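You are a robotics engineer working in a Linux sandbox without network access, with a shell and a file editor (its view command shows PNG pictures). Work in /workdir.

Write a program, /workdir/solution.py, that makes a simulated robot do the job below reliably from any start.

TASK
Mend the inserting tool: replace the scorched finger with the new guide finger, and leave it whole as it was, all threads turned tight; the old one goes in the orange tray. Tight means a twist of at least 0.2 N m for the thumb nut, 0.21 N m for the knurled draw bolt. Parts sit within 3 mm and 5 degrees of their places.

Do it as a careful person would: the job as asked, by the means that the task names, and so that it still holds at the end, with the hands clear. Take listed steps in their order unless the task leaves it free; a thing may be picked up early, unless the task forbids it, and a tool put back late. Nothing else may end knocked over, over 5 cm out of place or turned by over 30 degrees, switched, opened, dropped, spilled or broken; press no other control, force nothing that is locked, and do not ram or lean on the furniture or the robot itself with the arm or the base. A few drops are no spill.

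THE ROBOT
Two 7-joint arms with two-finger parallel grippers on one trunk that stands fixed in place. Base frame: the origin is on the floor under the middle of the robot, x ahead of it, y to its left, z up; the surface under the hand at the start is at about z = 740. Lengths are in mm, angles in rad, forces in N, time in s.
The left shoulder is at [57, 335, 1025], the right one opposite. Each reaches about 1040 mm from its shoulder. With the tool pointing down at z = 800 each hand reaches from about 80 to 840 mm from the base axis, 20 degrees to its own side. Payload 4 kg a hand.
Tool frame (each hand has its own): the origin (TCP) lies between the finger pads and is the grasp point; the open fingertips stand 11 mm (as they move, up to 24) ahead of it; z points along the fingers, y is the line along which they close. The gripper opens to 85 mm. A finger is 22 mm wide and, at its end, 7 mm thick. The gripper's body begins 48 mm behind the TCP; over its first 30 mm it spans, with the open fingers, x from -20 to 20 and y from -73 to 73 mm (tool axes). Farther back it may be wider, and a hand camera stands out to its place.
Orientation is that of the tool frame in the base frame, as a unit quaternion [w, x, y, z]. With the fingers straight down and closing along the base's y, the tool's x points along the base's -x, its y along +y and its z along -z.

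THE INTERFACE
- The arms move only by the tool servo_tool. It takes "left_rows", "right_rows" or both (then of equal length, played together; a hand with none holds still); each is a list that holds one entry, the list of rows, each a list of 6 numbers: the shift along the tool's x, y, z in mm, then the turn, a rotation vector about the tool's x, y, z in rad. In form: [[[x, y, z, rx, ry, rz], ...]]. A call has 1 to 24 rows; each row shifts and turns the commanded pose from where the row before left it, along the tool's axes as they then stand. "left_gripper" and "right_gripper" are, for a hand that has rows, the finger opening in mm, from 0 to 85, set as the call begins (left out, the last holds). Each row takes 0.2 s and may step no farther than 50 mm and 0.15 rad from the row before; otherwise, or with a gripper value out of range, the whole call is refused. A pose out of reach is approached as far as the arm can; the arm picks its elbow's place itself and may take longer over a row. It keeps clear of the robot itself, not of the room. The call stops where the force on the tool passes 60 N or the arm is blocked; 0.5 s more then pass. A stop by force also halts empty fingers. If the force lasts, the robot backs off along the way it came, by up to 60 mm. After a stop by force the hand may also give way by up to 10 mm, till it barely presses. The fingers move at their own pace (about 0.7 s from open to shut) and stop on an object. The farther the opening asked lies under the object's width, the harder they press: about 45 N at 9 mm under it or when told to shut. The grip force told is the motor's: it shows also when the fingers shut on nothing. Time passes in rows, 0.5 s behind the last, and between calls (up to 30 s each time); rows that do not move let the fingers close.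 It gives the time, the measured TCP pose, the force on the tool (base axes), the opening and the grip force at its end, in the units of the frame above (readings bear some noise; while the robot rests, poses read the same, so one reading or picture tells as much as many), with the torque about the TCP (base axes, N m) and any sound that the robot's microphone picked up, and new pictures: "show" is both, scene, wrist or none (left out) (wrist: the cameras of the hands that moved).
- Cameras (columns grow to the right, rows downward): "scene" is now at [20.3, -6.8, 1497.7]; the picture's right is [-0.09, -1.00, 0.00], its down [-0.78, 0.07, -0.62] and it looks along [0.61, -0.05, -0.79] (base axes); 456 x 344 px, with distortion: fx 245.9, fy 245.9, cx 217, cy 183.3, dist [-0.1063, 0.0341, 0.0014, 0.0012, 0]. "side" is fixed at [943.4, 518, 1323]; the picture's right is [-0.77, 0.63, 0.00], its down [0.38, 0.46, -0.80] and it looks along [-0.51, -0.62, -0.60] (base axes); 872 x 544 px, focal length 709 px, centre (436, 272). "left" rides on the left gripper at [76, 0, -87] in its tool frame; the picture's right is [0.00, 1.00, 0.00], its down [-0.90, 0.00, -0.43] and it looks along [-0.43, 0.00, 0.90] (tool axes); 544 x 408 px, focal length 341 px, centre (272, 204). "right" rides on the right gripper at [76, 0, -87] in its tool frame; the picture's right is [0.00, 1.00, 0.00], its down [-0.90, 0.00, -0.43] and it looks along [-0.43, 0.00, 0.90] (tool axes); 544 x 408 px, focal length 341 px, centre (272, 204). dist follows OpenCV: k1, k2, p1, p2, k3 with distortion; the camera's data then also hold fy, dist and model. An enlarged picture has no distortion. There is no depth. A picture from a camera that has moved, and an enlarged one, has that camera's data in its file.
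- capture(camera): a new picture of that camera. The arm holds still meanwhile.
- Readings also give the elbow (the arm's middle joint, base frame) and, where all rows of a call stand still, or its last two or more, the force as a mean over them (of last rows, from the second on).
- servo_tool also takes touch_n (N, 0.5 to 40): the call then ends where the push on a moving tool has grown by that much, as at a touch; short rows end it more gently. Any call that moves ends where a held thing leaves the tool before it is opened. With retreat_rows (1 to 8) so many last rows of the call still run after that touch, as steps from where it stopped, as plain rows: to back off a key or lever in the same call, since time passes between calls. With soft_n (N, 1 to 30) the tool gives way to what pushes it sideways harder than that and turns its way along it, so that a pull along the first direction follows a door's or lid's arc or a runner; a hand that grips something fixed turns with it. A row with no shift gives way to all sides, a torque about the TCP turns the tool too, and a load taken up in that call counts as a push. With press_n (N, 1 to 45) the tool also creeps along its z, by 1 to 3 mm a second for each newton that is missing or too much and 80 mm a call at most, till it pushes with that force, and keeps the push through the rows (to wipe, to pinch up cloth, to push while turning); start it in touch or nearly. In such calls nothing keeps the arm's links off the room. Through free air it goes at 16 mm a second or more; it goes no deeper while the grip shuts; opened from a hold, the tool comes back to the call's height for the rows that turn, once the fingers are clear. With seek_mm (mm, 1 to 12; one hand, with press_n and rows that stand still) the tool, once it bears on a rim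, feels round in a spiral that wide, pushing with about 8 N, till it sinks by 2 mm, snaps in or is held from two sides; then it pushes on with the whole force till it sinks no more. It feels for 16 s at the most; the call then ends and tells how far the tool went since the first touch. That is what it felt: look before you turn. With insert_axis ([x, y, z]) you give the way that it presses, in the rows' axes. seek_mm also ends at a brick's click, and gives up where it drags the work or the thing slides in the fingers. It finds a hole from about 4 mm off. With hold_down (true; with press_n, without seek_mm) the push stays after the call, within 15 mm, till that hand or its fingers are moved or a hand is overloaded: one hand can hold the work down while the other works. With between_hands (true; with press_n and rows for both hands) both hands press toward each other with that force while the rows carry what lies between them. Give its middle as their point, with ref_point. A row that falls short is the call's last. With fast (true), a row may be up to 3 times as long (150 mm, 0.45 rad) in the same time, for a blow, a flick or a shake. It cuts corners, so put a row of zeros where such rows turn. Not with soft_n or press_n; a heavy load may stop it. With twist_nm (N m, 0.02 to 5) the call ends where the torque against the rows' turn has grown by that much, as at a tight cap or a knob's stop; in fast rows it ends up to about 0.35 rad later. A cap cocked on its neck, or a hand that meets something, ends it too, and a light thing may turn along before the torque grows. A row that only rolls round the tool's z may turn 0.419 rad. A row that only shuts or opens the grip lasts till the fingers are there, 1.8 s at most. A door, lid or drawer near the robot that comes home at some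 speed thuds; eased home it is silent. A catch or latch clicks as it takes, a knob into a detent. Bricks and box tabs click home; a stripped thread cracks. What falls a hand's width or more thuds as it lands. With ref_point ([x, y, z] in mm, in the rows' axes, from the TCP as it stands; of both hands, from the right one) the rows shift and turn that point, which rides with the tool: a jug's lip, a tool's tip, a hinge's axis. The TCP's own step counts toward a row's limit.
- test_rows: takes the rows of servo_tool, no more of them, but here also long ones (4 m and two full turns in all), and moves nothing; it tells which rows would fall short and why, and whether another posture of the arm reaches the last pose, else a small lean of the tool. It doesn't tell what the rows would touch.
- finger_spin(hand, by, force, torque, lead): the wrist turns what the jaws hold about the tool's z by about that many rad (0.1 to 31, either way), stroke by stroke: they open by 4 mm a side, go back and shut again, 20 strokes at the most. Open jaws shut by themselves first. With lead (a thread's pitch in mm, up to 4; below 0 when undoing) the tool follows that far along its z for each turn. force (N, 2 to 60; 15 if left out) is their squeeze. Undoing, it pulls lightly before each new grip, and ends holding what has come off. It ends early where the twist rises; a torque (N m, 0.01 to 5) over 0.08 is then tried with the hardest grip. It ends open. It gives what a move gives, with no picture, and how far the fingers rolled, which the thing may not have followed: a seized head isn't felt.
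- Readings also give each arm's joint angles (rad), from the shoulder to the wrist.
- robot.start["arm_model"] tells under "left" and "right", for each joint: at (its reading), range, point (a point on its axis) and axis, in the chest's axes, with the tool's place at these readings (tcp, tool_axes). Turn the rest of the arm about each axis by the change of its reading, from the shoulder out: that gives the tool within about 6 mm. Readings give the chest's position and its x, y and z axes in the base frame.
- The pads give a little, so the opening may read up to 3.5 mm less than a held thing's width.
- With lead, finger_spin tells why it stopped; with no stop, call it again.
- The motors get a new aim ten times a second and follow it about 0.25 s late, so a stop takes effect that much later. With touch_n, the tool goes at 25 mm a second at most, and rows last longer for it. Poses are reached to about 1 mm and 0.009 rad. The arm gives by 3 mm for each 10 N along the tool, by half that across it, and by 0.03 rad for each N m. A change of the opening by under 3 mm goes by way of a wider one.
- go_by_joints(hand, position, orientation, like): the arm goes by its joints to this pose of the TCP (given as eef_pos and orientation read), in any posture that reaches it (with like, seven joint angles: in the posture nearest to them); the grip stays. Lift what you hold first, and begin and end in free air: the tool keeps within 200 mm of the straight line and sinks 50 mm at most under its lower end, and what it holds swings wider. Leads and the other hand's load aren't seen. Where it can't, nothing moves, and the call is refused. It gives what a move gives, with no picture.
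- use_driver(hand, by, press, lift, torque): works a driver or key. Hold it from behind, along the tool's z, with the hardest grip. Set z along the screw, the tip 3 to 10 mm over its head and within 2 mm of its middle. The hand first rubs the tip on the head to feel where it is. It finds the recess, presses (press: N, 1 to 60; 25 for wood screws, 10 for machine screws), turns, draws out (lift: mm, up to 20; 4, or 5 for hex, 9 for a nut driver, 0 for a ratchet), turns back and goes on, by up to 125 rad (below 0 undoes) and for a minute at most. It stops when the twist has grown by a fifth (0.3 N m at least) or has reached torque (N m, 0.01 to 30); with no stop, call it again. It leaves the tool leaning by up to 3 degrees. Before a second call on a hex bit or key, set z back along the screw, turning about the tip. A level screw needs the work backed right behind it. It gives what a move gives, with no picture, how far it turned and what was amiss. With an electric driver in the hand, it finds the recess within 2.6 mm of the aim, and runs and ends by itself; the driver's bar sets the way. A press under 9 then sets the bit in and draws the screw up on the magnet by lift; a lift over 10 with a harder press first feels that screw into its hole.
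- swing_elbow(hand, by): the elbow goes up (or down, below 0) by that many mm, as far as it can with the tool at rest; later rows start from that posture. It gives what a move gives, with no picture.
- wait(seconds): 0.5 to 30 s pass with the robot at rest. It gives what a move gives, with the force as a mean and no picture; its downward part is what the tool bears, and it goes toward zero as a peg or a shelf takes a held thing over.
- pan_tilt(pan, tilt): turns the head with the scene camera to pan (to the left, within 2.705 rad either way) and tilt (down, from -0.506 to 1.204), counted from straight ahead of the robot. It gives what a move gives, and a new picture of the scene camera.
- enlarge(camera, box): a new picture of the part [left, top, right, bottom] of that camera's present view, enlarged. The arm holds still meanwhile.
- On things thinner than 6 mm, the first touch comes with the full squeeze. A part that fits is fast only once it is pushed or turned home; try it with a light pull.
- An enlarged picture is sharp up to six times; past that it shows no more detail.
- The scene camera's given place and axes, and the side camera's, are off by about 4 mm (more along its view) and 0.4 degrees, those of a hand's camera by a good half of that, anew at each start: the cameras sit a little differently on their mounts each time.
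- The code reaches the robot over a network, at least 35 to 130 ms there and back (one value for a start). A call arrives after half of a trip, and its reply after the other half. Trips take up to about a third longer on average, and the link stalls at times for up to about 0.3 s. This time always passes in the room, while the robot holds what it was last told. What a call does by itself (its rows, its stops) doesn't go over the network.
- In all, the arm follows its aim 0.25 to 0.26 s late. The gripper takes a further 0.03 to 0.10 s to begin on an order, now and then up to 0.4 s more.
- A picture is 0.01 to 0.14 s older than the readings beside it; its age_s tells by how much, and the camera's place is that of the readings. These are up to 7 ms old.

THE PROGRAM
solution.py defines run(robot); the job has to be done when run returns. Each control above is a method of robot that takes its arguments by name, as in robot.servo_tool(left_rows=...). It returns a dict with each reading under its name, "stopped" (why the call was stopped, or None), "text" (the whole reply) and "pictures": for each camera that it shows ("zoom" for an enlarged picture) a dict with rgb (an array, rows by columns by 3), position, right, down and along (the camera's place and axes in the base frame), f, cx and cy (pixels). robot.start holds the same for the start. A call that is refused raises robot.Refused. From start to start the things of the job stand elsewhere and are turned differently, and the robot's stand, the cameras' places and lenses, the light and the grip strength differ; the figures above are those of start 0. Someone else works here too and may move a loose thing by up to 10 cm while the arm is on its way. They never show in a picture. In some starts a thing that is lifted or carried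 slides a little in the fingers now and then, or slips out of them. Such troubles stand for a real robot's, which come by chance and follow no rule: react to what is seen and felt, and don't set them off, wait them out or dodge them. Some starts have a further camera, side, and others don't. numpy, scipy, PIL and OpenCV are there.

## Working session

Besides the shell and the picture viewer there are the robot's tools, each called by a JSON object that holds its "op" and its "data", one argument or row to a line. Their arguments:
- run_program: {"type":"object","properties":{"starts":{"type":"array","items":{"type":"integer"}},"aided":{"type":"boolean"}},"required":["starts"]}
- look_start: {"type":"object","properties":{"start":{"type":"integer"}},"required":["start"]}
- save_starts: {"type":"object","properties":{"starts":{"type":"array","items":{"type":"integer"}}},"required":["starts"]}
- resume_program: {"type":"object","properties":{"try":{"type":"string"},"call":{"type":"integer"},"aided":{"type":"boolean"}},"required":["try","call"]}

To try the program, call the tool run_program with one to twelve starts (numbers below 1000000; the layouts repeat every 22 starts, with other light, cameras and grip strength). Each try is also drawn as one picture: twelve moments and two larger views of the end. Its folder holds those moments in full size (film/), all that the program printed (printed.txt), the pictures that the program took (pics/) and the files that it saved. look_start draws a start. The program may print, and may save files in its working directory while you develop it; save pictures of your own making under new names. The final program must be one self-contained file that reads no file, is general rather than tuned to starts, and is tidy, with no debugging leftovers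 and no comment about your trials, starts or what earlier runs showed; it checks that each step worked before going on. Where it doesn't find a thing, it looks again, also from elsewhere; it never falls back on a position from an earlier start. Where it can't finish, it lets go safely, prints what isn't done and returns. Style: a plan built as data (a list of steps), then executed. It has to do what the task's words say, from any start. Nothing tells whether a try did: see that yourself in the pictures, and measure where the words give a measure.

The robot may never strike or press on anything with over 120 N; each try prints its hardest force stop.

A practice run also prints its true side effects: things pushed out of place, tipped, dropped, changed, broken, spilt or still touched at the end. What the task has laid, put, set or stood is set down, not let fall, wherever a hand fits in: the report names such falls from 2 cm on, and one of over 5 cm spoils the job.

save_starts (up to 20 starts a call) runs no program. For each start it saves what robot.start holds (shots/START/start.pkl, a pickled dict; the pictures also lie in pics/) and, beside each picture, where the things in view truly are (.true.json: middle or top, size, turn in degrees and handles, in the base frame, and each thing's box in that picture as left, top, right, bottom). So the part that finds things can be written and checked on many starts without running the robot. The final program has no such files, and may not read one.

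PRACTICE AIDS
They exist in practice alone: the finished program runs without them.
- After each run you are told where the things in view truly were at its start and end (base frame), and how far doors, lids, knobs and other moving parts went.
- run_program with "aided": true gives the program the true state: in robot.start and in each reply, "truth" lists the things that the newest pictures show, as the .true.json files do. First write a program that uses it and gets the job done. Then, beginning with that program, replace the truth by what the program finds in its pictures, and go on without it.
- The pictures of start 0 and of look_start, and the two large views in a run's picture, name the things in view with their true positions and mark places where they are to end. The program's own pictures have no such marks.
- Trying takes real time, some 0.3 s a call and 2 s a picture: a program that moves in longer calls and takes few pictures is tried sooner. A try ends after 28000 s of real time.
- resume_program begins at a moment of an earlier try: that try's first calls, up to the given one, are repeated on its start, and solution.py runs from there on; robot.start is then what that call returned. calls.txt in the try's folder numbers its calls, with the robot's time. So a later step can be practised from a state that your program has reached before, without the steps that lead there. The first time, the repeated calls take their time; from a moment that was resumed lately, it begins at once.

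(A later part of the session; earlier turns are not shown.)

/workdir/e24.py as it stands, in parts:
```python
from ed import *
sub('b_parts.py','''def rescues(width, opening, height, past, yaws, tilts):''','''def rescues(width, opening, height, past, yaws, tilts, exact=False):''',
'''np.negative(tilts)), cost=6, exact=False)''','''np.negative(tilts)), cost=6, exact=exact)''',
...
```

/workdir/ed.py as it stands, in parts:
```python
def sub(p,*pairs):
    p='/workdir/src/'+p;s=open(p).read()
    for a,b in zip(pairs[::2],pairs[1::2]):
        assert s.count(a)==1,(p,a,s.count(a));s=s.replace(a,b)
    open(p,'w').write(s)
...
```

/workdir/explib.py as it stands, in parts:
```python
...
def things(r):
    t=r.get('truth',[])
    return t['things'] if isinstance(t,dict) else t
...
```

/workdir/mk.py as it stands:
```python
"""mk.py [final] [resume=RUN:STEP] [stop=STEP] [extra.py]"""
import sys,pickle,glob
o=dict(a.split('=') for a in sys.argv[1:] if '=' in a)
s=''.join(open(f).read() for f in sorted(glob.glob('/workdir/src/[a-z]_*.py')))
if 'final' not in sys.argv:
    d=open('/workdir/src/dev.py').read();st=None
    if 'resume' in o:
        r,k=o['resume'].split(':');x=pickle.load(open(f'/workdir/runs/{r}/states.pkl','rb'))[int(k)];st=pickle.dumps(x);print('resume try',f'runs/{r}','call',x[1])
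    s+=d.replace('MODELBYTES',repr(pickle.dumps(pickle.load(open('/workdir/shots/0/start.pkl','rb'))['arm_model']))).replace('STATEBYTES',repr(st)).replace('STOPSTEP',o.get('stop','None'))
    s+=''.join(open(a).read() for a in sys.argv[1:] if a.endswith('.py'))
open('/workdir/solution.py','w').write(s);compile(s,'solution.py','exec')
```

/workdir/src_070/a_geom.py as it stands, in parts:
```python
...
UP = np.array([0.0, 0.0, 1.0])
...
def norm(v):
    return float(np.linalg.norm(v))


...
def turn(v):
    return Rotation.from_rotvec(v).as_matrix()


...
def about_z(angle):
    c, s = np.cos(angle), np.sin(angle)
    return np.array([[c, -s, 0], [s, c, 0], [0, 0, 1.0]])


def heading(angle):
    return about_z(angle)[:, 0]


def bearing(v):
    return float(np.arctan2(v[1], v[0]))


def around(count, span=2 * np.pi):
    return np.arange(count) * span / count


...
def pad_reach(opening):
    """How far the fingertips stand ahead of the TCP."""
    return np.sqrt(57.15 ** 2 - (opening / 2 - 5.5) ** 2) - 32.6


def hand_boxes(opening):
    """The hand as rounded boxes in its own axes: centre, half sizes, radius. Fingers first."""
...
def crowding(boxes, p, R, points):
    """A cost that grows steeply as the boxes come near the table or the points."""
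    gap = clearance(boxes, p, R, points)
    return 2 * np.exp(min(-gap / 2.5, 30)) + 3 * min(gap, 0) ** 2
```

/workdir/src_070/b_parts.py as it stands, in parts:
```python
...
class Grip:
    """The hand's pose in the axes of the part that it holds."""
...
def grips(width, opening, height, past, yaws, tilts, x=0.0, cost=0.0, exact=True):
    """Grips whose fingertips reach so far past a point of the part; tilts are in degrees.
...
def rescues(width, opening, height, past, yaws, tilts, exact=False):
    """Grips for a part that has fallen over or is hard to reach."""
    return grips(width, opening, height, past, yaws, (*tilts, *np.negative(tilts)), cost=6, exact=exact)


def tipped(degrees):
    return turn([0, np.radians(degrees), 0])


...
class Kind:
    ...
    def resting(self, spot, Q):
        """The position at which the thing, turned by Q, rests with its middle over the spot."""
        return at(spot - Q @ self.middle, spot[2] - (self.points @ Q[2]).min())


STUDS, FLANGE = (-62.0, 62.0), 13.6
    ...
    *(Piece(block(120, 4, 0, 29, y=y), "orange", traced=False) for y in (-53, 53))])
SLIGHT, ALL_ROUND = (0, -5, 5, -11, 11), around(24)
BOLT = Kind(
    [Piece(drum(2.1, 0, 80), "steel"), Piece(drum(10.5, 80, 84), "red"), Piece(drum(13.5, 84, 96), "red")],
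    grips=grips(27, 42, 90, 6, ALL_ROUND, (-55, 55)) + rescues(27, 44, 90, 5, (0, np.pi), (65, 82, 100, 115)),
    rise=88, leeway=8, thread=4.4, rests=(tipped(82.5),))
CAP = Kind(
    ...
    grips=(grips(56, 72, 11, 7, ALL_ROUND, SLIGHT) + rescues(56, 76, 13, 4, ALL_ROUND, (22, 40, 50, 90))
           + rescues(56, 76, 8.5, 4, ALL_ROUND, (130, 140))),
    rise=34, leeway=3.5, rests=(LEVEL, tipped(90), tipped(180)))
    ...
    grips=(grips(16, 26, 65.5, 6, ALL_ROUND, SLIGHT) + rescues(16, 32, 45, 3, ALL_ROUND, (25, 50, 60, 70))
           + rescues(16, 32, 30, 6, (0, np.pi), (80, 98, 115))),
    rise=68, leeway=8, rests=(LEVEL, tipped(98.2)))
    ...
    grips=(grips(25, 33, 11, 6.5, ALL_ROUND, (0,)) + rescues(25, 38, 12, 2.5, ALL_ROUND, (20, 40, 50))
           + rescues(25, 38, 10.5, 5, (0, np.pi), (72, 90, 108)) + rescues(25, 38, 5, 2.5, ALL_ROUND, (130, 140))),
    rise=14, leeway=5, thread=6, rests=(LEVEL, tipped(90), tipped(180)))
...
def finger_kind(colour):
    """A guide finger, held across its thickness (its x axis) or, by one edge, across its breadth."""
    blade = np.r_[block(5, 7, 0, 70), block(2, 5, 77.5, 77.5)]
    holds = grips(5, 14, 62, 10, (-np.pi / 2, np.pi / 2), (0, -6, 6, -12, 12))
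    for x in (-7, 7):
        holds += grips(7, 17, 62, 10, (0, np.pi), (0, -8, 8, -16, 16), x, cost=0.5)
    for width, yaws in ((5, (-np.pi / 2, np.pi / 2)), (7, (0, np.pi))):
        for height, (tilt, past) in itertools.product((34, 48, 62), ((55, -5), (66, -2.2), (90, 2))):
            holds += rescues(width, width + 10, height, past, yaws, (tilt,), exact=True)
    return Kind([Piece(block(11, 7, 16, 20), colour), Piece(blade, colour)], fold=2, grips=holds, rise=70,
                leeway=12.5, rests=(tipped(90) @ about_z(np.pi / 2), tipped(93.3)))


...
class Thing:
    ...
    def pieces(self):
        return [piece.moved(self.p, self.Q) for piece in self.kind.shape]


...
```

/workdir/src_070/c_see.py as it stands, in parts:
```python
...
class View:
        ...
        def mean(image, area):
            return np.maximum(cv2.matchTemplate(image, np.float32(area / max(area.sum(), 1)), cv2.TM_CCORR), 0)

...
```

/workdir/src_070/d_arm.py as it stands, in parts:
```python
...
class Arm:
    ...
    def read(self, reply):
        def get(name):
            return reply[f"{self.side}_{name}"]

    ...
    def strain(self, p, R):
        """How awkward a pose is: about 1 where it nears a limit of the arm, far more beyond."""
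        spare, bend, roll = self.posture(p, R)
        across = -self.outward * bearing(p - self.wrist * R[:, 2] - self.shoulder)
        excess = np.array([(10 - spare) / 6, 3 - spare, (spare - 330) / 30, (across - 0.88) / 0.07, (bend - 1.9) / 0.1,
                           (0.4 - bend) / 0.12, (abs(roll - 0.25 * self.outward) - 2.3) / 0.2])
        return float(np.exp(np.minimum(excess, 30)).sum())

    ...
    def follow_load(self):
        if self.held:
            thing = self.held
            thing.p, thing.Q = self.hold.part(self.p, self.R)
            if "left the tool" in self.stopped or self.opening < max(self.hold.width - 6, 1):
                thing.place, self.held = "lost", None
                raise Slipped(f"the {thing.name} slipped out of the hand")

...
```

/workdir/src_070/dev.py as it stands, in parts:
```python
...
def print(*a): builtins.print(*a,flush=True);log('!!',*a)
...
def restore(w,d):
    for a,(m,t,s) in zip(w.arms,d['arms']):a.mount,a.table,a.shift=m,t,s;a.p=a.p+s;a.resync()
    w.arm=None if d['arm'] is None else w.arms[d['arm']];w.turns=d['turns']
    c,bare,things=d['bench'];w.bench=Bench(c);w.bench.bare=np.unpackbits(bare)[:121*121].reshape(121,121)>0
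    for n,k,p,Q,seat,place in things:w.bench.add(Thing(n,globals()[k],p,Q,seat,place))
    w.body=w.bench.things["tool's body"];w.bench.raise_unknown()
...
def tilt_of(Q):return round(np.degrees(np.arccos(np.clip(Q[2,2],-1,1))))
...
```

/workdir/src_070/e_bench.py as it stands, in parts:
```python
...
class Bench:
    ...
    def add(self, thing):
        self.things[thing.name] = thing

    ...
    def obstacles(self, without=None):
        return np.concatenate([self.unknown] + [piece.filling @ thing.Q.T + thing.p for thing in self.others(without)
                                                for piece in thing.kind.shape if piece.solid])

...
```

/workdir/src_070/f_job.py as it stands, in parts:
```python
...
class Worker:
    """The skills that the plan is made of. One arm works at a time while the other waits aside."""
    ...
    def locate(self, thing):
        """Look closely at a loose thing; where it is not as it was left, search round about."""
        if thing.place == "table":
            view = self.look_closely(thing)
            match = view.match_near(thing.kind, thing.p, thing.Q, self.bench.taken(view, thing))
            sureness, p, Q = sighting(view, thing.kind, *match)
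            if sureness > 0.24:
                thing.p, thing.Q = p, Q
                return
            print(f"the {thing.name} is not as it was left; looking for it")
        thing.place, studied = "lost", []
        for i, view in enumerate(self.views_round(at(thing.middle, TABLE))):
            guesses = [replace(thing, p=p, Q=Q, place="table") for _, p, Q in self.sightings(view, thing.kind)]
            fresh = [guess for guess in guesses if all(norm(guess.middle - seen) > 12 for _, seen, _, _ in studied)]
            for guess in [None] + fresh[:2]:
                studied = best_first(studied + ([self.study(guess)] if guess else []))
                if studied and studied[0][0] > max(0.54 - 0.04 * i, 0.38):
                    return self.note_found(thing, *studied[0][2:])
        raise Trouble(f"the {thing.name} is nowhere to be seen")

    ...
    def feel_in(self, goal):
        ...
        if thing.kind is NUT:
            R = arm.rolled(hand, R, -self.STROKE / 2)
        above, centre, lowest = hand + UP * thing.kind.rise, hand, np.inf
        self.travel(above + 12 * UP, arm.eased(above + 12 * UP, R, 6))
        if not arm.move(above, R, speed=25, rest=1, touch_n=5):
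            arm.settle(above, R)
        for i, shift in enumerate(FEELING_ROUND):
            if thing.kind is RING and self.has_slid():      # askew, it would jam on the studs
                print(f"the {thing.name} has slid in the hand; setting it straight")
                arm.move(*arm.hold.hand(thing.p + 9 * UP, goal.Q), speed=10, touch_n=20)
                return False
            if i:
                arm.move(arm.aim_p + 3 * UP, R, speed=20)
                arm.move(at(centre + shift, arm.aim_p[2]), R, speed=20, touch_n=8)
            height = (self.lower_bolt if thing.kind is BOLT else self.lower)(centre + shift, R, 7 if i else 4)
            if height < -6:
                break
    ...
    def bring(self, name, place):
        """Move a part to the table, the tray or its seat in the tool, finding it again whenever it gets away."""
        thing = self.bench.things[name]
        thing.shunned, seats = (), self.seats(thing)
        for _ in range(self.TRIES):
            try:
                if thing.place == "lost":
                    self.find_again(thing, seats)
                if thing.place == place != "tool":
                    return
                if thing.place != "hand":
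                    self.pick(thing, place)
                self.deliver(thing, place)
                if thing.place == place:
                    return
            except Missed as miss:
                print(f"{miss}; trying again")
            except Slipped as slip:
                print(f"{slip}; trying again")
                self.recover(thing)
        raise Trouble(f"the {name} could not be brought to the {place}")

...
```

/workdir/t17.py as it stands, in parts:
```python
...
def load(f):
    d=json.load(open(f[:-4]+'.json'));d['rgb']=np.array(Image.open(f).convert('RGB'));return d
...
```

```bash
cd /workdir && sed -n 1,20p t16.py && cat > t19.py <<'EOF'
"""coverage of fallen poses: t19.py part step count"""
exec(open('/workdir/t16.py').read().split('seen=set()')[0])
import sys,time
from scipy.spatial import cKDTree
name,step,count=sys.argv[1],int(sys.argv[2]),int(sys.argv[3])
seen=set();rng=np.random.default_rng(1);res=[]
def pick_cost(w,th):
    pts=w.bench.obstacles(th);c=[]
    for arm in w.arms:
        for g in th.kind.grips:
            hand,R=g.hand(th.p,th.Q)
            if R[2,2]>-0.3 or abs(R[2,1])>0.45:continue
            e=g.cost+arm.strain(hand,R)+0.5*arm.strain(hand+35*UP,R)+100*R[2,1]**2
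            if e<40:c.append((e,g,hand,R))
    c.sort(key=lambda x:x[0]);best=(999,None)
    for e,g,hand,R in c:
        if e>best[0]:break
        t=e+crowding(hand_boxes(g.opening),hand,R,pts)
        if t<best[0]:best=(t,g)
    return best
for f in sorted(glob.glob('/workdir/runs/0[2-9]*_start*/states.pkl'),reverse=True):
    L=int(f.split('start')[1].split('/')[0])%22
    d=pickle.load(open(f,'rb')).get(step)
    if L in seen or not d or f.split('/')[-2][:3]>='062':continue
    class R:start=pickle.load(open(f'/workdir/shots/{L}/start.pkl','rb'))
    w=Worker(R)
    try:restore(w,d[2])
    except Exception as e:continue
    if name not in w.bench.things:continue
    seen.add(L)
    th=w.bench.things[name];th.place='lost';kind=th.kind
    others=[pc for t in w.bench.others(th) for pc in t.pieces() if pc.solid]
    hulls=[ConvexHull(pc.points).equations for pc in others]
    own=np.concatenate([pc.filling for pc in kind.shape if pc.solid])
    n=0
    while n<count:
        rest=kind.rests[rng.integers(len(kind.rests))];Q=about_z(rng.uniform(0,6.283))@rest
        r=rng.uniform(40,125);spot=w.body.p+r*heading(rng.uniform(0,6.283))
        p=kind.resting(spot+UP*(FLANGE if r<82 else 0),Q)
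        P=own@Q.T+p+0.3*UP
        if any(((P@h[:,:3].T+h[:,3]).max(1)<0).any() for h in hulls):continue
        n+=1;th.p,th.Q=p,Q
        c,g=pick_cost(w,th)
        res.append((L,r,tilt_of(Q),c,np.linalg.norm((P-w.body.p)[:,:2],axis=1).min(),np.degrees(bearing(spot-w.body.p))))
res=np.array(res);np.save('/tmp/cov.npy',res)
print(name,len(seen),'layouts')
for t in np.unique(res[:,2]):
    for a,b in((40,55),(55,68),(68,82),(82,104),(104,125)):
        m=(res[:,2]==t)&(res[:,1]>=a)&(res[:,1]<b)
        if m.any():print(f' tilt {t:.0f} r {a}-{b}: n {m.sum()} ok {(res[m,3]<32).mean():.2f}')
print(' by layout',{int(L):round((res[res[:,0]==L,3]<32).mean(),2) for L in np.unique(res[:,0])})
EOF
time python3 t19.py "new finger" 14 20; time python3 t19.py "first nut" 19 15
```

```text
import sys,pickle,glob,importlib.util,os,numpy as np
os.makedirs('/tmp/w',exist_ok=True);os.chdir('/tmp/w')
sp=importlib.util.spec_from_file_location('sol','/workdir/solution.py');S=importlib.util.module_from_spec(sp);sys.modules['sol']=S;sp.loader.exec_module(S)
from sol import *
from builtins import print
seen=set()
for f in sorted(glob.glob('/workdir/runs/0[2-9]*_start*/states.pkl'),reverse=True):
    L=int(f.split('start')[1].split('/')[0])%22
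    d=pickle.load(open(f,'rb')).get(14)
    if L in seen or not d or not any(t[0]=='new finger' and t[5]=='holder' and t[4] is not None for t in d[2]['bench'][2]):continue
    seen.add(L)
    class R:start=pickle.load(open(f'/workdir/shots/{L}/start.pkl','rb'))
    w=Worker(R)
    try:restore(w,d[2])
    except Exception as e:print(L,e);continue
    th=w.bench.things['new finger'];out=[]
    for g in w.seat_goals(th):
        m=w.easiest(th,[replace(g,cost=0)])
        if not m:out.append('none');continue
        hp,Rr=m.grip.hand(m.goal.p,m.goal.Q);sp_,Ss=m.grip.hand(th.p,th.Q);ob=w.bench.obstacles(th)
new finger 0 layouts
first nut 0 layoutsTraceback (most recent call last):
  File "/workdir/t19.py", line 47, in <module>
    for t in np.unique(res[:,2]):
                       ~~~^^^^^
IndexError: too many indices for array: array is 1-dimensional, but 2 were indexed

real	0m0.493s
user	0m0.570s
sys	0m0.079s
Traceback (most recent call last):
  File "/workdir/t19.py", line 47, in <module>
    for t in np.unique(res[:,2]):
                       ~~~^^^^^
IndexError: too many indices for array: array is 1-dimensional, but 2 were indexed

real	0m0.403s
user	0m0.535s
sys	0m0.072s
```

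```bash
cd /workdir && sed -i "s#open('/workdir/solution.py','w')#open(o.get('out','/workdir/solution.py'),'w')#" mk.py && python3 mk.py out=/tmp/devsol.py && sed -i "s#'sol','/workdir/solution.py'#'sol','/tmp/devsol.py'#" t16.py && cmp solution.py sol_070.py && (time python3 t19.py "new finger" 14 20) & cd /workdir; sleep 3; time python3 t19.py "first nut" 19 15; wait
```

```text
first nut 0 layoutsTraceback (most recent call last):
  File "/workdir/mk.py", line 10, in <module>
    s+=''.join(open(a).read() for a in sys.argv[1:] if a.endswith('.py'))
       ~~~~~~~^^^^^^^^^^^^^^^^^^^^^^^^^^^^^^^^^^^^^^^^^^^^^^^^^^^^^^^^^^^
  File "/workdir/mk.py", line 10, in <genexpr>
    s+=''.join(open(a).read() for a in sys.argv[1:] if a.endswith('.py'))
               ~~~~^^^
FileNotFoundError: [Errno 2] No such file or directory: 'out=/tmp/devsol.py'
Traceback (most recent call last):
  File "/workdir/t19.py", line 47, in <module>
    for t in np.unique(res[:,2]):
                       ~~~^^^^^
IndexError: too many indices for array: array is 1-dimensional, but 2 were indexed

real	0m0.425s
user	0m0.537s
sys	0m0.091s
```

```bash
cd /workdir && sed -i "s#if a.endswith('.py'))#if a.endswith('.py') and '=' not in a)#" mk.py && python3 mk.py out=/tmp/devsol.py && sed -i "s#'sol','/workdir/solution.py'#'sol','/tmp/devsol.py'#" t16.py && cmp solution.py sol_070.py && export OMP_NUM_THREADS=1 && { python3 t19.py "new finger" 14 20 > /tmp/c1.txt 2>&1 & time python3 t19.py "first nut" 19 15 >/tmp/c2.txt 2>&1; wait; cat /tmp/c1.txt /tmp/c2.txt; }
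```

```text
new finger 22 layouts
 tilt 90 r 40-55: n 20 ok 0.25
 tilt 90 r 55-68: n 19 ok 0.79
 tilt 90 r 68-82: n 47 ok 0.89
 tilt 90 r 82-104: n 30 ok 0.67
 tilt 90 r 104-125: n 107 ok 0.84
 tilt 93 r 40-55: n 19 ok 0.58
 tilt 93 r 55-68: n 26 ok 0.62
 tilt 93 r 68-82: n 37 ok 0.81
 tilt 93 r 82-104: n 38 ok 0.84
 tilt 93 r 104-125: n 97 ok 0.77
 by layout {0: np.float64(0.9), 1: np.float64(0.8), 2: np.float64(0.8), 3: np.float64(0.75), 4: np.float64(0.55), 5: np.float64(0.75), 6: np.float64(0.9), 7: np.float64(0.85), 8: np.float64(1.0), 9: np.float64(0.65), 10: np.float64(0.75), 11: np.float64(0.7), 12: np.float64(0.65), 13: np.float64(0.95), 14: np.float64(0.5), 15: np.float64(0.65), 16: np.float64(0.85), 17: np.float64(0.85), 18: np.float64(0.6), 19: np.float64(0.8), 20: np.float64(0.75), 21: np.float64(0.8)}
first nut 22 layouts
 tilt 0 r 40-55: n 11 ok 1.00
 tilt 0 r 55-68: n 21 ok 0.81
 tilt 0 r 68-82: n 20 ok 1.00
 tilt 0 r 82-104: n 17 ok 1.00
 tilt 0 r 104-125: n 47 ok 0.98
 tilt 90 r 40-55: n 11 ok 0.45
 tilt 90 r 55-68: n 16 ok 0.75
 tilt 90 r 68-82: n 30 ok 0.97
 tilt 90 r 82-104: n 17 ok 0.82
 tilt 90 r 104-125: n 46 ok 0.85
 tilt 180 r 40-55: n 12 ok 0.42
 tilt 180 r 55-68: n 14 ok 0.79
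 tilt 180 r 68-82: n 13 ok 0.92
 tilt 180 r 82-104: n 15 ok 0.93
 tilt 180 r 104-125: n 40 ok 0.93
 by layout {0: np.float64(0.8), 1: np.float64(0.87), 2: np.float64(1.0), 3: np.float64(0.73), 4: np.float64(0.73), 5: np.float64(0.93), 6: np.float64(0.87), 7: np.float64(0.93), 8: np.float64(0.87), 9: np.float64(0.93), 10: np.float64(0.87), 11: np.float64(0.87), 12: np.float64(0.8), 13: np.float64(0.93), 14: np.float64(0.93), 15: np.float64(0.8), 16: np.float64(0.87), 17: np.float64(1.0), 18: np.float64(1.0), 19: np.float64(1.0), 20: np.float64(0.73), 21: np.float64(0.8)}
real	1m41.723s
user	2m23.172s
sys	0m13.912s
```

```bash
cd /workdir && cmp solution.py sol_070.py && diff -r src src_070 && echo same
```

```text
same
```

```bash
cd /workdir && export OMP_NUM_THREADS=1 && sed -i "s#{int(L):round((res\[res\[:,0\]==L,3\]<32).mean(),2) for L in np.unique(res\[:,0\])}#' '.join(f'{(res[res[:,0]==L,3]<32).mean():.1f}' for L in np.unique(res[:,0])),'all',(res[:,3]<32).mean().round(2)#; s#np.save('/tmp/cov.npy',res)#np.save('/tmp/cov_'+name.split()[-1]+'.npy',res)#" t19.py && { (timeout 250 python3 t19.py "stripper" 22 6; timeout 250 python3 t19.py "draw bolt" 24 8) > /tmp/c1.txt 2>&1 & (timeout 250 python3 t19.py "guide cap" 23 6) >/tmp/c2.txt 2>&1; wait; cat /tmp/c1.txt /tmp/c2.txt; }
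```

```text
stripper 21 layouts
 tilt 0 r 55-68: n 10 ok 1.00
 tilt 0 r 68-82: n 10 ok 1.00
 tilt 0 r 82-104: n 8 ok 1.00
 tilt 0 r 104-125: n 46 ok 1.00
 tilt 98 r 55-68: n 8 ok 0.62
 tilt 98 r 68-82: n 16 ok 0.81
 tilt 98 r 82-104: n 4 ok 0.75
 tilt 98 r 104-125: n 24 ok 0.79
 by layout 0.8 0.8 1.0 1.0 1.0 1.0 1.0 1.0 1.0 0.8 0.8 0.8 1.0 0.7 0.8 0.8 1.0 0.8 1.0 0.8 0.8 all 0.9
draw bolt 19 layouts
 tilt 82 r 40-55: n 12 ok 0.75
 tilt 82 r 55-68: n 21 ok 0.57
 tilt 82 r 68-82: n 38 ok 0.71
 tilt 82 r 82-104: n 18 ok 0.72
 tilt 82 r 104-125: n 63 ok 0.78
 by layout 0.6 0.6 1.0 0.6 0.5 1.0 1.0 0.5 0.5 0.8 0.8 0.8 0.2 0.6 0.6 0.9 1.0 0.9 0.9 all 0.72
guide cap 21 layouts
 tilt 0 r 68-82: n 2 ok 1.00
 tilt 0 r 104-125: n 23 ok 0.96
 tilt 90 r 40-55: n 2 ok 0.50
 tilt 90 r 55-68: n 6 ok 1.00
 tilt 90 r 68-82: n 23 ok 0.78
 tilt 90 r 82-104: n 4 ok 1.00
 tilt 90 r 104-125: n 40 ok 0.88
 tilt 180 r 68-82: n 2 ok 0.50
 tilt 180 r 104-125: n 24 ok 0.83
 by layout 0.7 0.8 1.0 0.8 0.5 1.0 1.0 1.0 0.8 1.0 0.8 1.0 0.7 1.0 0.5 0.8 1.0 0.8 1.0 0.8 1.0 all 0.87
```

```bash
cd /workdir && grep -h -E "slipped|has slid|not as it was|did not|nowhere|stuck|does not" runs/0{37,52,61,62,70}_start*/printed.txt | sort | uniq -c | sort -rn; for f in runs/0{37,52,61,62,70}_start*/printed.txt; do n=$(grep -c -v "^The tool is mended\|^done" $f); [ $n -gt 0 ] && echo "$(dirname $f | cut -d/ -f2): $(grep -v '^The tool is mended' $f | cut -c1-60 | sed 's/; trying again//; s/; looking for it//; s/ out of the hand//; s/ in the hand; setting it straight//' | head -5 | tr '\n' '|')"; done
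```

```text
     18 the new finger does not go in; gripping it anew
      5 the stripper slipped out of the hand; trying again
      5 the clamp ring has slid in the hand; setting it straight
      3 the fingers did not find the clamp ring; trying again
      3 the clamp ring does not go in; gripping it anew
      2 the fingers did not find the second nut
      2 the fingers did not find the draw bolt; trying again
      2 the draw bolt did not come free; trying again
      1 the second nut does not go in; gripping it anew
      1 the new finger slipped out of the hand; trying again
      1 the guide cap slipped out of the hand; trying again
      1 the guide cap is not as it was left; looking for it
      1 the first nut slipped out of the hand; trying again
      1 the fingers did not find the second nut; trying again
      1 the fingers did not find the guide cap; trying again
      1 the fingers did not find the first nut
      1 the fingers did not find the draw bolt
      1 the draw bolt slipped out of the hand; trying again
      1 the draw bolt does not run down its thread; setting it on anew
      1 the clamp ring slipped out of the hand; trying again
      1 Stopped: the second nut does not come off its thread.
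      1 Stopped: the draw bolt is nowhere to be seen.
      1 Stopped: the clamp ring is nowhere to be seen.
037_start101: the clamp ring does not go in; gripping it anew|
037_start102: the fingers did not find the clamp ring|
037_start103: the fingers did not find the draw bolt|the draw bolt does not run down its thread; setting it on an|the fingers did not find the draw bolt|the fingers did not find the draw bolt|Stopped: the draw bolt is nowhere to be seen.|
037_start93: the fingers did not find the second nut|
037_start94: the stripper slipped|the stripper slipped|
052_start104: the second nut does not go in; gripping it anew|
052_start107: the stripper slipped|the draw bolt slipped|
052_start110: the first nut slipped|
052_start111: the guide cap slipped|the stripper slipped|
052_start112: the fingers did not find the clamp ring|
052_start114: the clamp ring does not go in; gripping it anew|the clamp ring slipped|Stopped: the clamp ring is nowhere to be seen.|Not done: bring the clamp ring to the tool; bring the second|
052_start115: the clamp ring does not go in; gripping it anew|
061_start116: the draw bolt did not come free|the fingers did not find the clamp ring|
062_start122: the fingers did not find the first nut|the fingers did not find the second nut|the fingers did not find the second nut|Stopped: the second nut does not come off its thread.|Not done: unscrew the second nut; bring the second nut to th|
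062_start127: the new finger does not go in; gripping it anew|the new finger does not go in; gripping it anew|the new finger does not go in; gripping it anew|the new finger does not go in; gripping it anew|the new finger does not go in; gripping it anew|
062_start128: the clamp ring has slid|
062_start129: the clamp ring has slid|
070_start132: the clamp ring has slid|
070_start133: the clamp ring has slid|the clamp ring has slid|the stripper slipped|the guide cap is not as it was left|
070_start134: the fingers did not find the guide cap|
070_start135: the draw bolt did not come free|
070_start141: the new finger slipped|Stopped: neither hand can move the new finger.|Not done: bring (new finger, tool); check stands (new finger|
```

```bash
cd /workdir && python3 - <<'EOF'
from ed import sub
sub('b_parts.py',
'''def tipped(degrees):
    return turn([0, np.radians(degrees), 0])
''',
'''def by_edge(holds, shift):
    """The same grips by either edge of the pads, for a part that lies close against something."""
    return [replace(hold, offset=hold.offset + side * hold.axes[:, 0], cost=9, barred=("tool",))
            for hold in holds for side in (-shift, shift)]


def end_to_end(length, opening, past):
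    """Grips that close along the axis of a part that lies on its side."""
    hands = [about_z(lean) @ tipped(90) @ about_z(roll * np.pi / 2) for lean in (0, -0.4, 0.4) for roll in (-1, 1)]
    return [Grip(UP * length / 2 - axes[:, 2] * (pad_reach(length) - past), axes, 0, length, opening, 8, ("tool",))
            for axes in hands]


def tipped(degrees):
    return turn([0, np.radians(degrees), 0])
''',
'''    grips=grips(27, 42, 90, 6, ALL_ROUND, (-55, 55)) + rescues(27, 44, 90, 5, (0, np.pi), (65, 82, 100, 115)),
''',
'''    grips=(grips(27, 42, 90, 6, ALL_ROUND, (-55, 55)) + rescues(27, 44, 90, 5, LENGTHWISE, (65, 82, 100, 115))
           + by_edge(rescues(27, 40, 90, 4, LENGTHWISE, (65, 82, 100)), 8)
           + by_edge(rescues(4.2, 15, 50, 2, LENGTHWISE, (70, 82, 95)), 14)),
''',
'SLIGHT, ALL_ROUND = (0, -5, 5, -11, 11), around(24)','SLIGHT, ALL_ROUND, LENGTHWISE = (0, -5, 5, -11, 11), around(24), (0, np.pi)',
'''           + rescues(56, 76, 8.5, 4, ALL_ROUND, (130, 140))),''',
'''           + rescues(56, 76, 8.5, 4, ALL_ROUND, (130, 140, 170))),''',
'''           + rescues(16, 32, 30, 6, (0, np.pi), (80, 98, 115))),''',
'''           + rescues(16, 32, 30, 6, LENGTHWISE, (80, 98, 115))
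           + by_edge(rescues(16, 28, 56, 4, LENGTHWISE, (80, 98, 115)), 12)
           + by_edge(rescues(33, 45, 5, 4, LENGTHWISE, (80, 98, 115)), 5)),''',
'''           + rescues(25, 38, 10.5, 5, (0, np.pi), (72, 90, 108)) + rescues(25, 38, 5, 2.5, ALL_ROUND, (130, 140))),''',
'''           + rescues(25, 38, 10.5, 5, LENGTHWISE, (72, 90, 108)) + rescues(25, 38, 5, 2.5, ALL_ROUND, (130, 140, 172))
           + by_edge(rescues(25, 35, 11, 4, LENGTHWISE, (72, 90, 108)) + end_to_end(17, 27, 4), 6)
           + by_edge(grips(25, 35, 11, 4, ALL_ROUND, (0,)) + grips(25, 35, 6, 5, ALL_ROUND, (180,)), 6)),''',
'''    for width, yaws in ((5, (-np.pi / 2, np.pi / 2)), (7, (0, np.pi))):
        for height, (tilt, past) in itertools.product((34, 48, 62), ((55, -5), (66, -2.2), (90, 2))):
            holds += rescues(width, width + 10, height, past, yaws, (tilt,), exact=True)
''',
'''    for width, yaws in ((5, (-np.pi / 2, np.pi / 2)), (7, LENGTHWISE)):
        for height, (tilt, past) in itertools.product((34, 48, 62), ((55, -5), (66, -2.2), (90, 2))):
            holds += rescues(width, width + 10, height, past, yaws, (tilt,), exact=True)
        for height, (tilt, past) in itertools.product((0, 36, 70), ((76, 0), (90, 2), (104, 0))):
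            holds += by_edge(rescues(width, width + 8, height, past, yaws, (tilt,)), 3)
''')
EOF
python3 mk.py out=/tmp/devsol.py; export OMP_NUM_THREADS=1; { (timeout 280 python3 t19.py "new finger" 14 20; timeout 250 python3 t19.py "stripper" 22 6; timeout 250 python3 t19.py "draw bolt" 24 8) > /tmp/c1.txt 2>&1 & (timeout 280 python3 t19.py "first nut" 19 15; timeout 250 python3 t19.py "guide cap" 23 6) >/tmp/c2.txt 2>&1; wait; cat /tmp/c1.txt /tmp/c2.txt; }
```

```text
new finger 22 layouts
 tilt 90 r 40-55: n 20 ok 0.85
 tilt 90 r 55-68: n 19 ok 0.89
 tilt 90 r 68-82: n 47 ok 0.98
 tilt 90 r 82-104: n 30 ok 0.87
 tilt 90 r 104-125: n 107 ok 0.90
 tilt 93 r 40-55: n 19 ok 0.95
 tilt 93 r 55-68: n 26 ok 1.00
 tilt 93 r 68-82: n 37 ok 0.92
 tilt 93 r 82-104: n 38 ok 0.95
 tilt 93 r 104-125: n 97 ok 0.90
 by layout 1.0 0.9 1.0 0.9 0.8 0.8 0.9 1.0 1.0 0.8 0.9 0.8 0.8 1.0 0.8 0.9 0.9 1.0 0.9 1.0 0.8 1.0 all 0.92
stripper 21 layouts
 tilt 0 r 55-68: n 10 ok 1.00
 tilt 0 r 68-82: n 10 ok 1.00
 tilt 0 r 82-104: n 8 ok 1.00
 tilt 0 r 104-125: n 46 ok 1.00
 tilt 98 r 55-68: n 8 ok 1.00
 tilt 98 r 68-82: n 16 ok 0.94
 tilt 98 r 82-104: n 4 ok 1.00
 tilt 98 r 104-125: n 24 ok 0.96
 by layout 1.0 1.0 1.0 1.0 1.0 1.0 1.0 1.0 1.0 0.8 1.0 1.0 1.0 0.8 1.0 1.0 1.0 1.0 1.0 1.0 1.0 all 0.98
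draw bolt 19 layouts
 tilt 82 r 40-55: n 12 ok 0.83
 tilt 82 r 55-68: n 21 ok 0.76
 tilt 82 r 68-82: n 38 ok 0.95
 tilt 82 r 82-104: n 18 ok 0.89
 tilt 82 r 104-125: n 63 ok 0.87
 by layout 0.8 0.8 1.0 0.9 0.5 1.0 1.0 0.9 0.9 0.8 1.0 0.9 0.8 0.9 1.0 0.9 1.0 0.9 1.0 all 0.88
first nut 22 layouts
 tilt 0 r 40-55: n 11 ok 1.00
 tilt 0 r 55-68: n 21 ok 0.81
 tilt 0 r 68-82: n 20 ok 1.00
 tilt 0 r 82-104: n 17 ok 1.00
 tilt 0 r 104-125: n 47 ok 0.98
 tilt 90 r 40-55: n 11 ok 0.64
 tilt 90 r 55-68: n 16 ok 0.88
 tilt 90 r 68-82: n 30 ok 1.00
 tilt 90 r 82-104: n 17 ok 1.00
 tilt 90 r 104-125: n 46 ok 0.96
 tilt 180 r 40-55: n 12 ok 0.92
 tilt 180 r 55-68: n 14 ok 0.93
 tilt 180 r 68-82: n 13 ok 1.00
 tilt 180 r 82-104: n 15 ok 0.93
 tilt 180 r 104-125: n 40 ok 0.95
 by layout 1.0 0.9 1.0 1.0 0.8 0.9 0.9 0.9 1.0 0.9 0.9 0.9 0.9 1.0 1.0 1.0 0.9 1.0 1.0 1.0 0.9 0.9 all 0.95
guide cap 21 layouts
 tilt 0 r 68-82: n 2 ok 1.00
 tilt 0 r 104-125: n 23 ok 0.96
 tilt 90 r 40-55: n 2 ok 0.50
 tilt 90 r 55-68: n 6 ok 1.00
 tilt 90 r 68-82: n 23 ok 0.78
 tilt 90 r 82-104: n 4 ok 1.00
 tilt 90 r 104-125: n 40 ok 0.88
 tilt 180 r 68-82: n 2 ok 1.00
 tilt 180 r 104-125: n 24 ok 0.88
 by layout 0.7 0.8 1.0 0.8 0.5 1.0 1.0 1.0 1.0 1.0 0.8 1.0 0.7 1.0 0.7 0.8 1.0 0.8 1.0 0.8 1.0 all 0.88
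```

```bash
cd /workdir && python3 mk.py stop=16 && cat ss2.py && cat sl.sh
```

```text
def scenario(w,lg,wrap):
    f=w.take;done=[]
    def take(thing,grip):
        if thing.name=='new finger' and not done:
            done.append(1);f(thing,replace(grip,offset=grip.offset+UP*SLID));h=w.arm.hold
            w.arm.hold=replace(h,offset=h.offset-UP*SLID);w.arm.follow_load()
        else:f(thing,grip)
    w.take=take
SLID=16
#!/bin/bash
# sl.sh run from to
awk -v a="^=== $2 " -v b="^=== $3 " '$0~a{f=1} $0~b{f=0} f' runs/$1/log.txt | sed -e 's/ el \[[^]]*\] \[[^]]*\]//' -e 's/stopped in row/STOP/' -e 's/([a-z]* hand): the force on the tool changed.*//' -e 's/([a-z]* hand): the torque grew.*/tq/' | cut -c1-${4:-175}
```

{"op": "run_program", "data": {
  "starts": [141],
  "aided": true
}}

```text
start 141: the program ran to its end; ended at 644 s after 283 calls; force stops 0; side effects: none; picture: runs/071_start141/film.png
truly, at the start (base frame, mm): guide finger middle [696.0, 53.0, 797.0], turned -135.0 degrees; guide finger middle [716.0, 48.0, 797.0], turned -75.0 degrees; guide finger middle [730.0, 62.0, 797.0], turned -15.0 degrees; guide finger middle [725.0, 81.0, 797.0], turned 45.0 degrees; guide finger middle [605.0, -124.0, 783.0], turned -135.0 degrees; guide finger middle [691.0, 72.0, 797.0], turned 165.0 degrees; clamp ring middle [711.0, 67.0, 784.0], turned -135.0 degrees; bronze stripper middle [711.0, 67.0, 814.0], turned -135.0 degrees; guide cap middle [711.0, 67.0, 839.0], turned -135.0 degrees; thumb nut middle [755.0, 111.0, 798.0], turned -135.0 degrees; thumb nut middle [667.0, 23.0, 799.0], turned -135.0 degrees; knurled draw bolt middle [711.0, 67.0, 818.0], turned -135.0 degrees; scorched finger middle [705.0, 86.0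, 797.0], turned 105.0 degrees; orange tray top [435.0, -110.0, 744.0], turned -135.0 degrees; orange tray middle [435.0, -110.0, 755.0], turned -135.0 degrees
truly, at the end (base frame, mm): guide finger middle [697.0, 53.0, 797.0], turned -135.0 degrees; guide finger middle [716.0, 48.0, 797.0], turned -75.0 degrees; guide finger middle [730.0, 62.0, 797.0], turned -15.0 degrees; guide finger middle [725.0, 81.0, 797.0], turned 45.0 degrees; guide finger middle [706.0, 86.0, 797.0], turned 105.0 degrees; guide finger middle [691.0, 72.0, 797.0], turned 165.0 degrees; clamp ring middle [778.0, 333.0, 746.0], turned 135.0 degrees; bronze stripper middle [617.0, -29.0, 776.0], turned -138.0 degrees; guide cap middle [529.0, 15.0, 750.0], turned -143.0 degrees; thumb nut middle [459.0, 70.0, 748.0], turned 180.0 degrees; thumb nut middle [579.0, 91.0, 748.0], turned -13.0 degrees; knurled draw bolt middle [557.0, 152.0, 749.0], turned 136.0 degrees; scorched finger middle [432.0, -113.0, 747.0], turned 137.0 degrees; orange tray top [435.0, -110.0, 744.0], turned -135.0 degrees; inserting tool leaflet middle [848.0, -142.0, 873.0], turned -145.0 degrees; orange tray middle [435.0, -110.0, 755.0], turned -135.0 degrees
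the place for the guide cap is not as it was; choosing anew
done 643.5 283 {'draw bolt': 28, 'first nut': 41, 'second nut': 41}
```

```bash
cd /workdir && ./sl.sh 071_start141 4 5 | grep -v "^  #" ; cat > s141.py <<'EOF'

def scenario(w,lg,wrap):
    T=w.bench.things
    for n,xy,yaw in (('clamp ring',(478,89),-135),('stripper',(577,-29),0),('guide cap',(697,250),0),('first nut',(639,191),0),('second nut',(499,11),0),('draw bolt',(561,108),166)):
        t=T[n];t.Q=about_z(np.radians(yaw))@t.kind.rests[0];t.p=t.kind.resting(np.array([*xy,740.3]),t.Q)
    t=T['new finger'];t.place='lost';t.p=np.array([720,20,860.]);w.arm=w.arms[0]
EOF
python3 mk.py resume=071_start141:14 stop=17 s141.py
```

```text
=== 4 bring ['guide cap', 'table'] call 72 t=177.0
> choose guide cap tool->table left barred () gripyaw 285 tilt 5 off [-0.3  1.1 23.9] to [698.1 250.7 740.4] yaw 45 tilt 0 posture [47.4  1.3  0. ] [116.4   0.9   0.2] 0.2s ga
> choose guide cap tool->table left barred () gripyaw 285 tilt 5 off [-0.3  1.1 23.9] to [698.1 250.7 740.4] yaw 45 tilt 0 posture [47.4  1.3  0. ] [116.4   0.9   0.2] 0.2s ga
> take guide cap tool TRUE-belief [-0.2 -0.3 -0.6] at [711.0, 67.0, 839.0] yaw -135.0 (belief 45) tilt 0 (belief 0)
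> taken guide cap TRUE-belief [-0.6  0.  -0. ] at [712.0, 66.0, 875.0] yaw -135.0 (belief 45) tilt 0 (belief 0)
> choose guide cap hand->table left barred ('tool',) gripyaw 285 tilt 5 off [-0.4  1.6 22.3] to [698.1 250.7 740.4] yaw 45 tilt 0 posture [37.5  1.4  0. ] [116.6   0.9   0.2] 
> load guide cap TRUE-belief [-0.3  0.2 -0.5] at [699.0, 249.0, 783.0] yaw -135.0 (belief 45) tilt 0 (belief 0)
> lower TRUE-belief [-0.3  0.2 -0.5] at [699.0, 249.0, 783.0] yaw -135.0 (belief 45) tilt 0 (belief 0)
> height 10.5
!! the place for the guide cap is not as it was; choosing anew
> choose guide cap hand->table left barred ('tool',) gripyaw 285 tilt 5 off [-0.4  1.6 22.3] to [538.1  10.7 740.4] yaw 45 tilt 0 posture [111.8   1.    0.2] [186.8   0.8  -0.
> load guide cap TRUE-belief [ -9.9   5.7 -10.6] at [526.0, 19.0, 820.0] yaw -143.0 (belief 45) tilt 0 (belief 0)
> lower TRUE-belief [ -9.9   5.7 -10.6] at [526.0, 19.0, 820.0] yaw -143.0 (belief 45) tilt 0 (belief 0)
> height 10.2
> released guide cap TRUE-belief [-9.5  5.4 -1.1] at [529.0, 15.0, 750.0] yaw -143.0 (belief 45) tilt 0 (belief 0)
resume try runs/071_start141 call 259
```

{"op": "resume_program", "data": {
  "try": "runs/070_start141",
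  "call": 268,
  "aided": true
}}

```text
start 141: the program ran to its end; ended at 1550 s after 538 calls; force stops 1, the hardest at 92 N; side effects: none; picture: runs/072_start141/film.png
truly, at the start (base frame, mm): guide finger middle [696.0, 53.0, 797.0], turned -135.0 degrees; guide finger middle [716.0, 48.0, 797.0], turned -75.0 degrees; guide finger middle [730.0, 62.0, 797.0], turned -15.0 degrees; guide finger middle [725.0, 81.0, 797.0], turned 45.0 degrees; guide finger middle [605.0, -124.0, 783.0], turned -135.0 degrees; guide finger middle [691.0, 72.0, 797.0], turned 165.0 degrees; clamp ring middle [711.0, 67.0, 784.0], turned -135.0 degrees; bronze stripper middle [711.0, 67.0, 814.0], turned -135.0 degrees; guide cap middle [711.0, 67.0, 839.0], turned -135.0 degrees; thumb nut middle [755.0, 111.0, 798.0], turned -135.0 degrees; thumb nut middle [667.0, 23.0, 799.0], turned -135.0 degrees; knurled draw bolt middle [711.0, 67.0, 818.0], turned -135.0 degrees; scorched finger middle [705.0, 86.0, 797.0], turned 105.0 degrees; orange tray top [435.0, -110.0, 744.0], turned -135.0 degrees; orange tray middle [435.0, -110.0, 755.0], turned -135.0 degrees
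truly, at the end (base frame, mm): guide finger middle [697.0, 53.0, 797.0], turned -135.0 degrees; guide finger middle [716.0, 48.0, 797.0], turned -75.0 degrees; guide finger middle [730.0, 62.0, 797.0], turned -15.0 degrees; guide finger middle [725.0, 81.0, 797.0], turned 45.0 degrees; guide finger middle [535.0, -228.0, 743.0], turned 16.0 degrees; guide finger middle [691.0, 72.0, 797.0], turned 165.0 degrees; clamp ring middle [478.0, 89.0, 746.0], turned -135.0 degrees; bronze stripper middle [577.0, -29.0, 776.0], turned -134.0 degrees; guide cap middle [697.0, 250.0, 750.0], turned -135.0 degrees; thumb nut middle [639.0, 191.0, 748.0], turned 1.0 degrees; thumb nut middle [499.0, 11.0, 748.0], turned -12.0 degrees; knurled draw bolt middle [628.0, -126.0, 749.0], turned 144.0 degrees; scorched finger middle [430.0, -115.0, 747.0], turned 135.0 degrees; orange tray top [435.0, -110.0, 744.0], turned -135.0 degrees
the new finger slipped out of the hand; trying again
the new finger does not go in; gripping it anew
the new finger is not as it was left; looking for it
the fingers did not find the new finger; trying again
the new finger does not go in; gripping it anew
the new finger slipped out of the hand; trying again
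the new finger is not as it was left; looking for it
the fingers did not find the new finger; trying again
MOVED inserting tool leaflet [848.0, -142.0, 873.0] [849.0, -145.0, 873.0] by call 613
the fingers did not find the new finger; trying again
MOVED inserting tool leaflet [849.0, -145.0, 873.0] [828.0, -101.0, 884.0] by call 678
MOVED inserting tool leaflet [828.0, -101.0, 884.0] [829.0, -107.0, 883.0] by call 680
MOVED inserting tool leaflet [829.0, -107.0, 883.0] [812.0, -41.0, 902.0] by call 682
MOVED inserting tool leaflet [812.0, -41.0, 902.0] [806.0, -50.0, 913.0] by call 684
MOVED inserting tool leaflet [806.0, -50.0, 913.0] [836.0, -213.0, 873.0] by call 688
the fingers did not find the new finger; trying again
the new finger is not as it was left; looking for it
the new finger does not go in; gripping it anew
FAILED step 14 bring ['new finger', 'tool'] call 788: Trouble the new finger could not be brought to the tool
```

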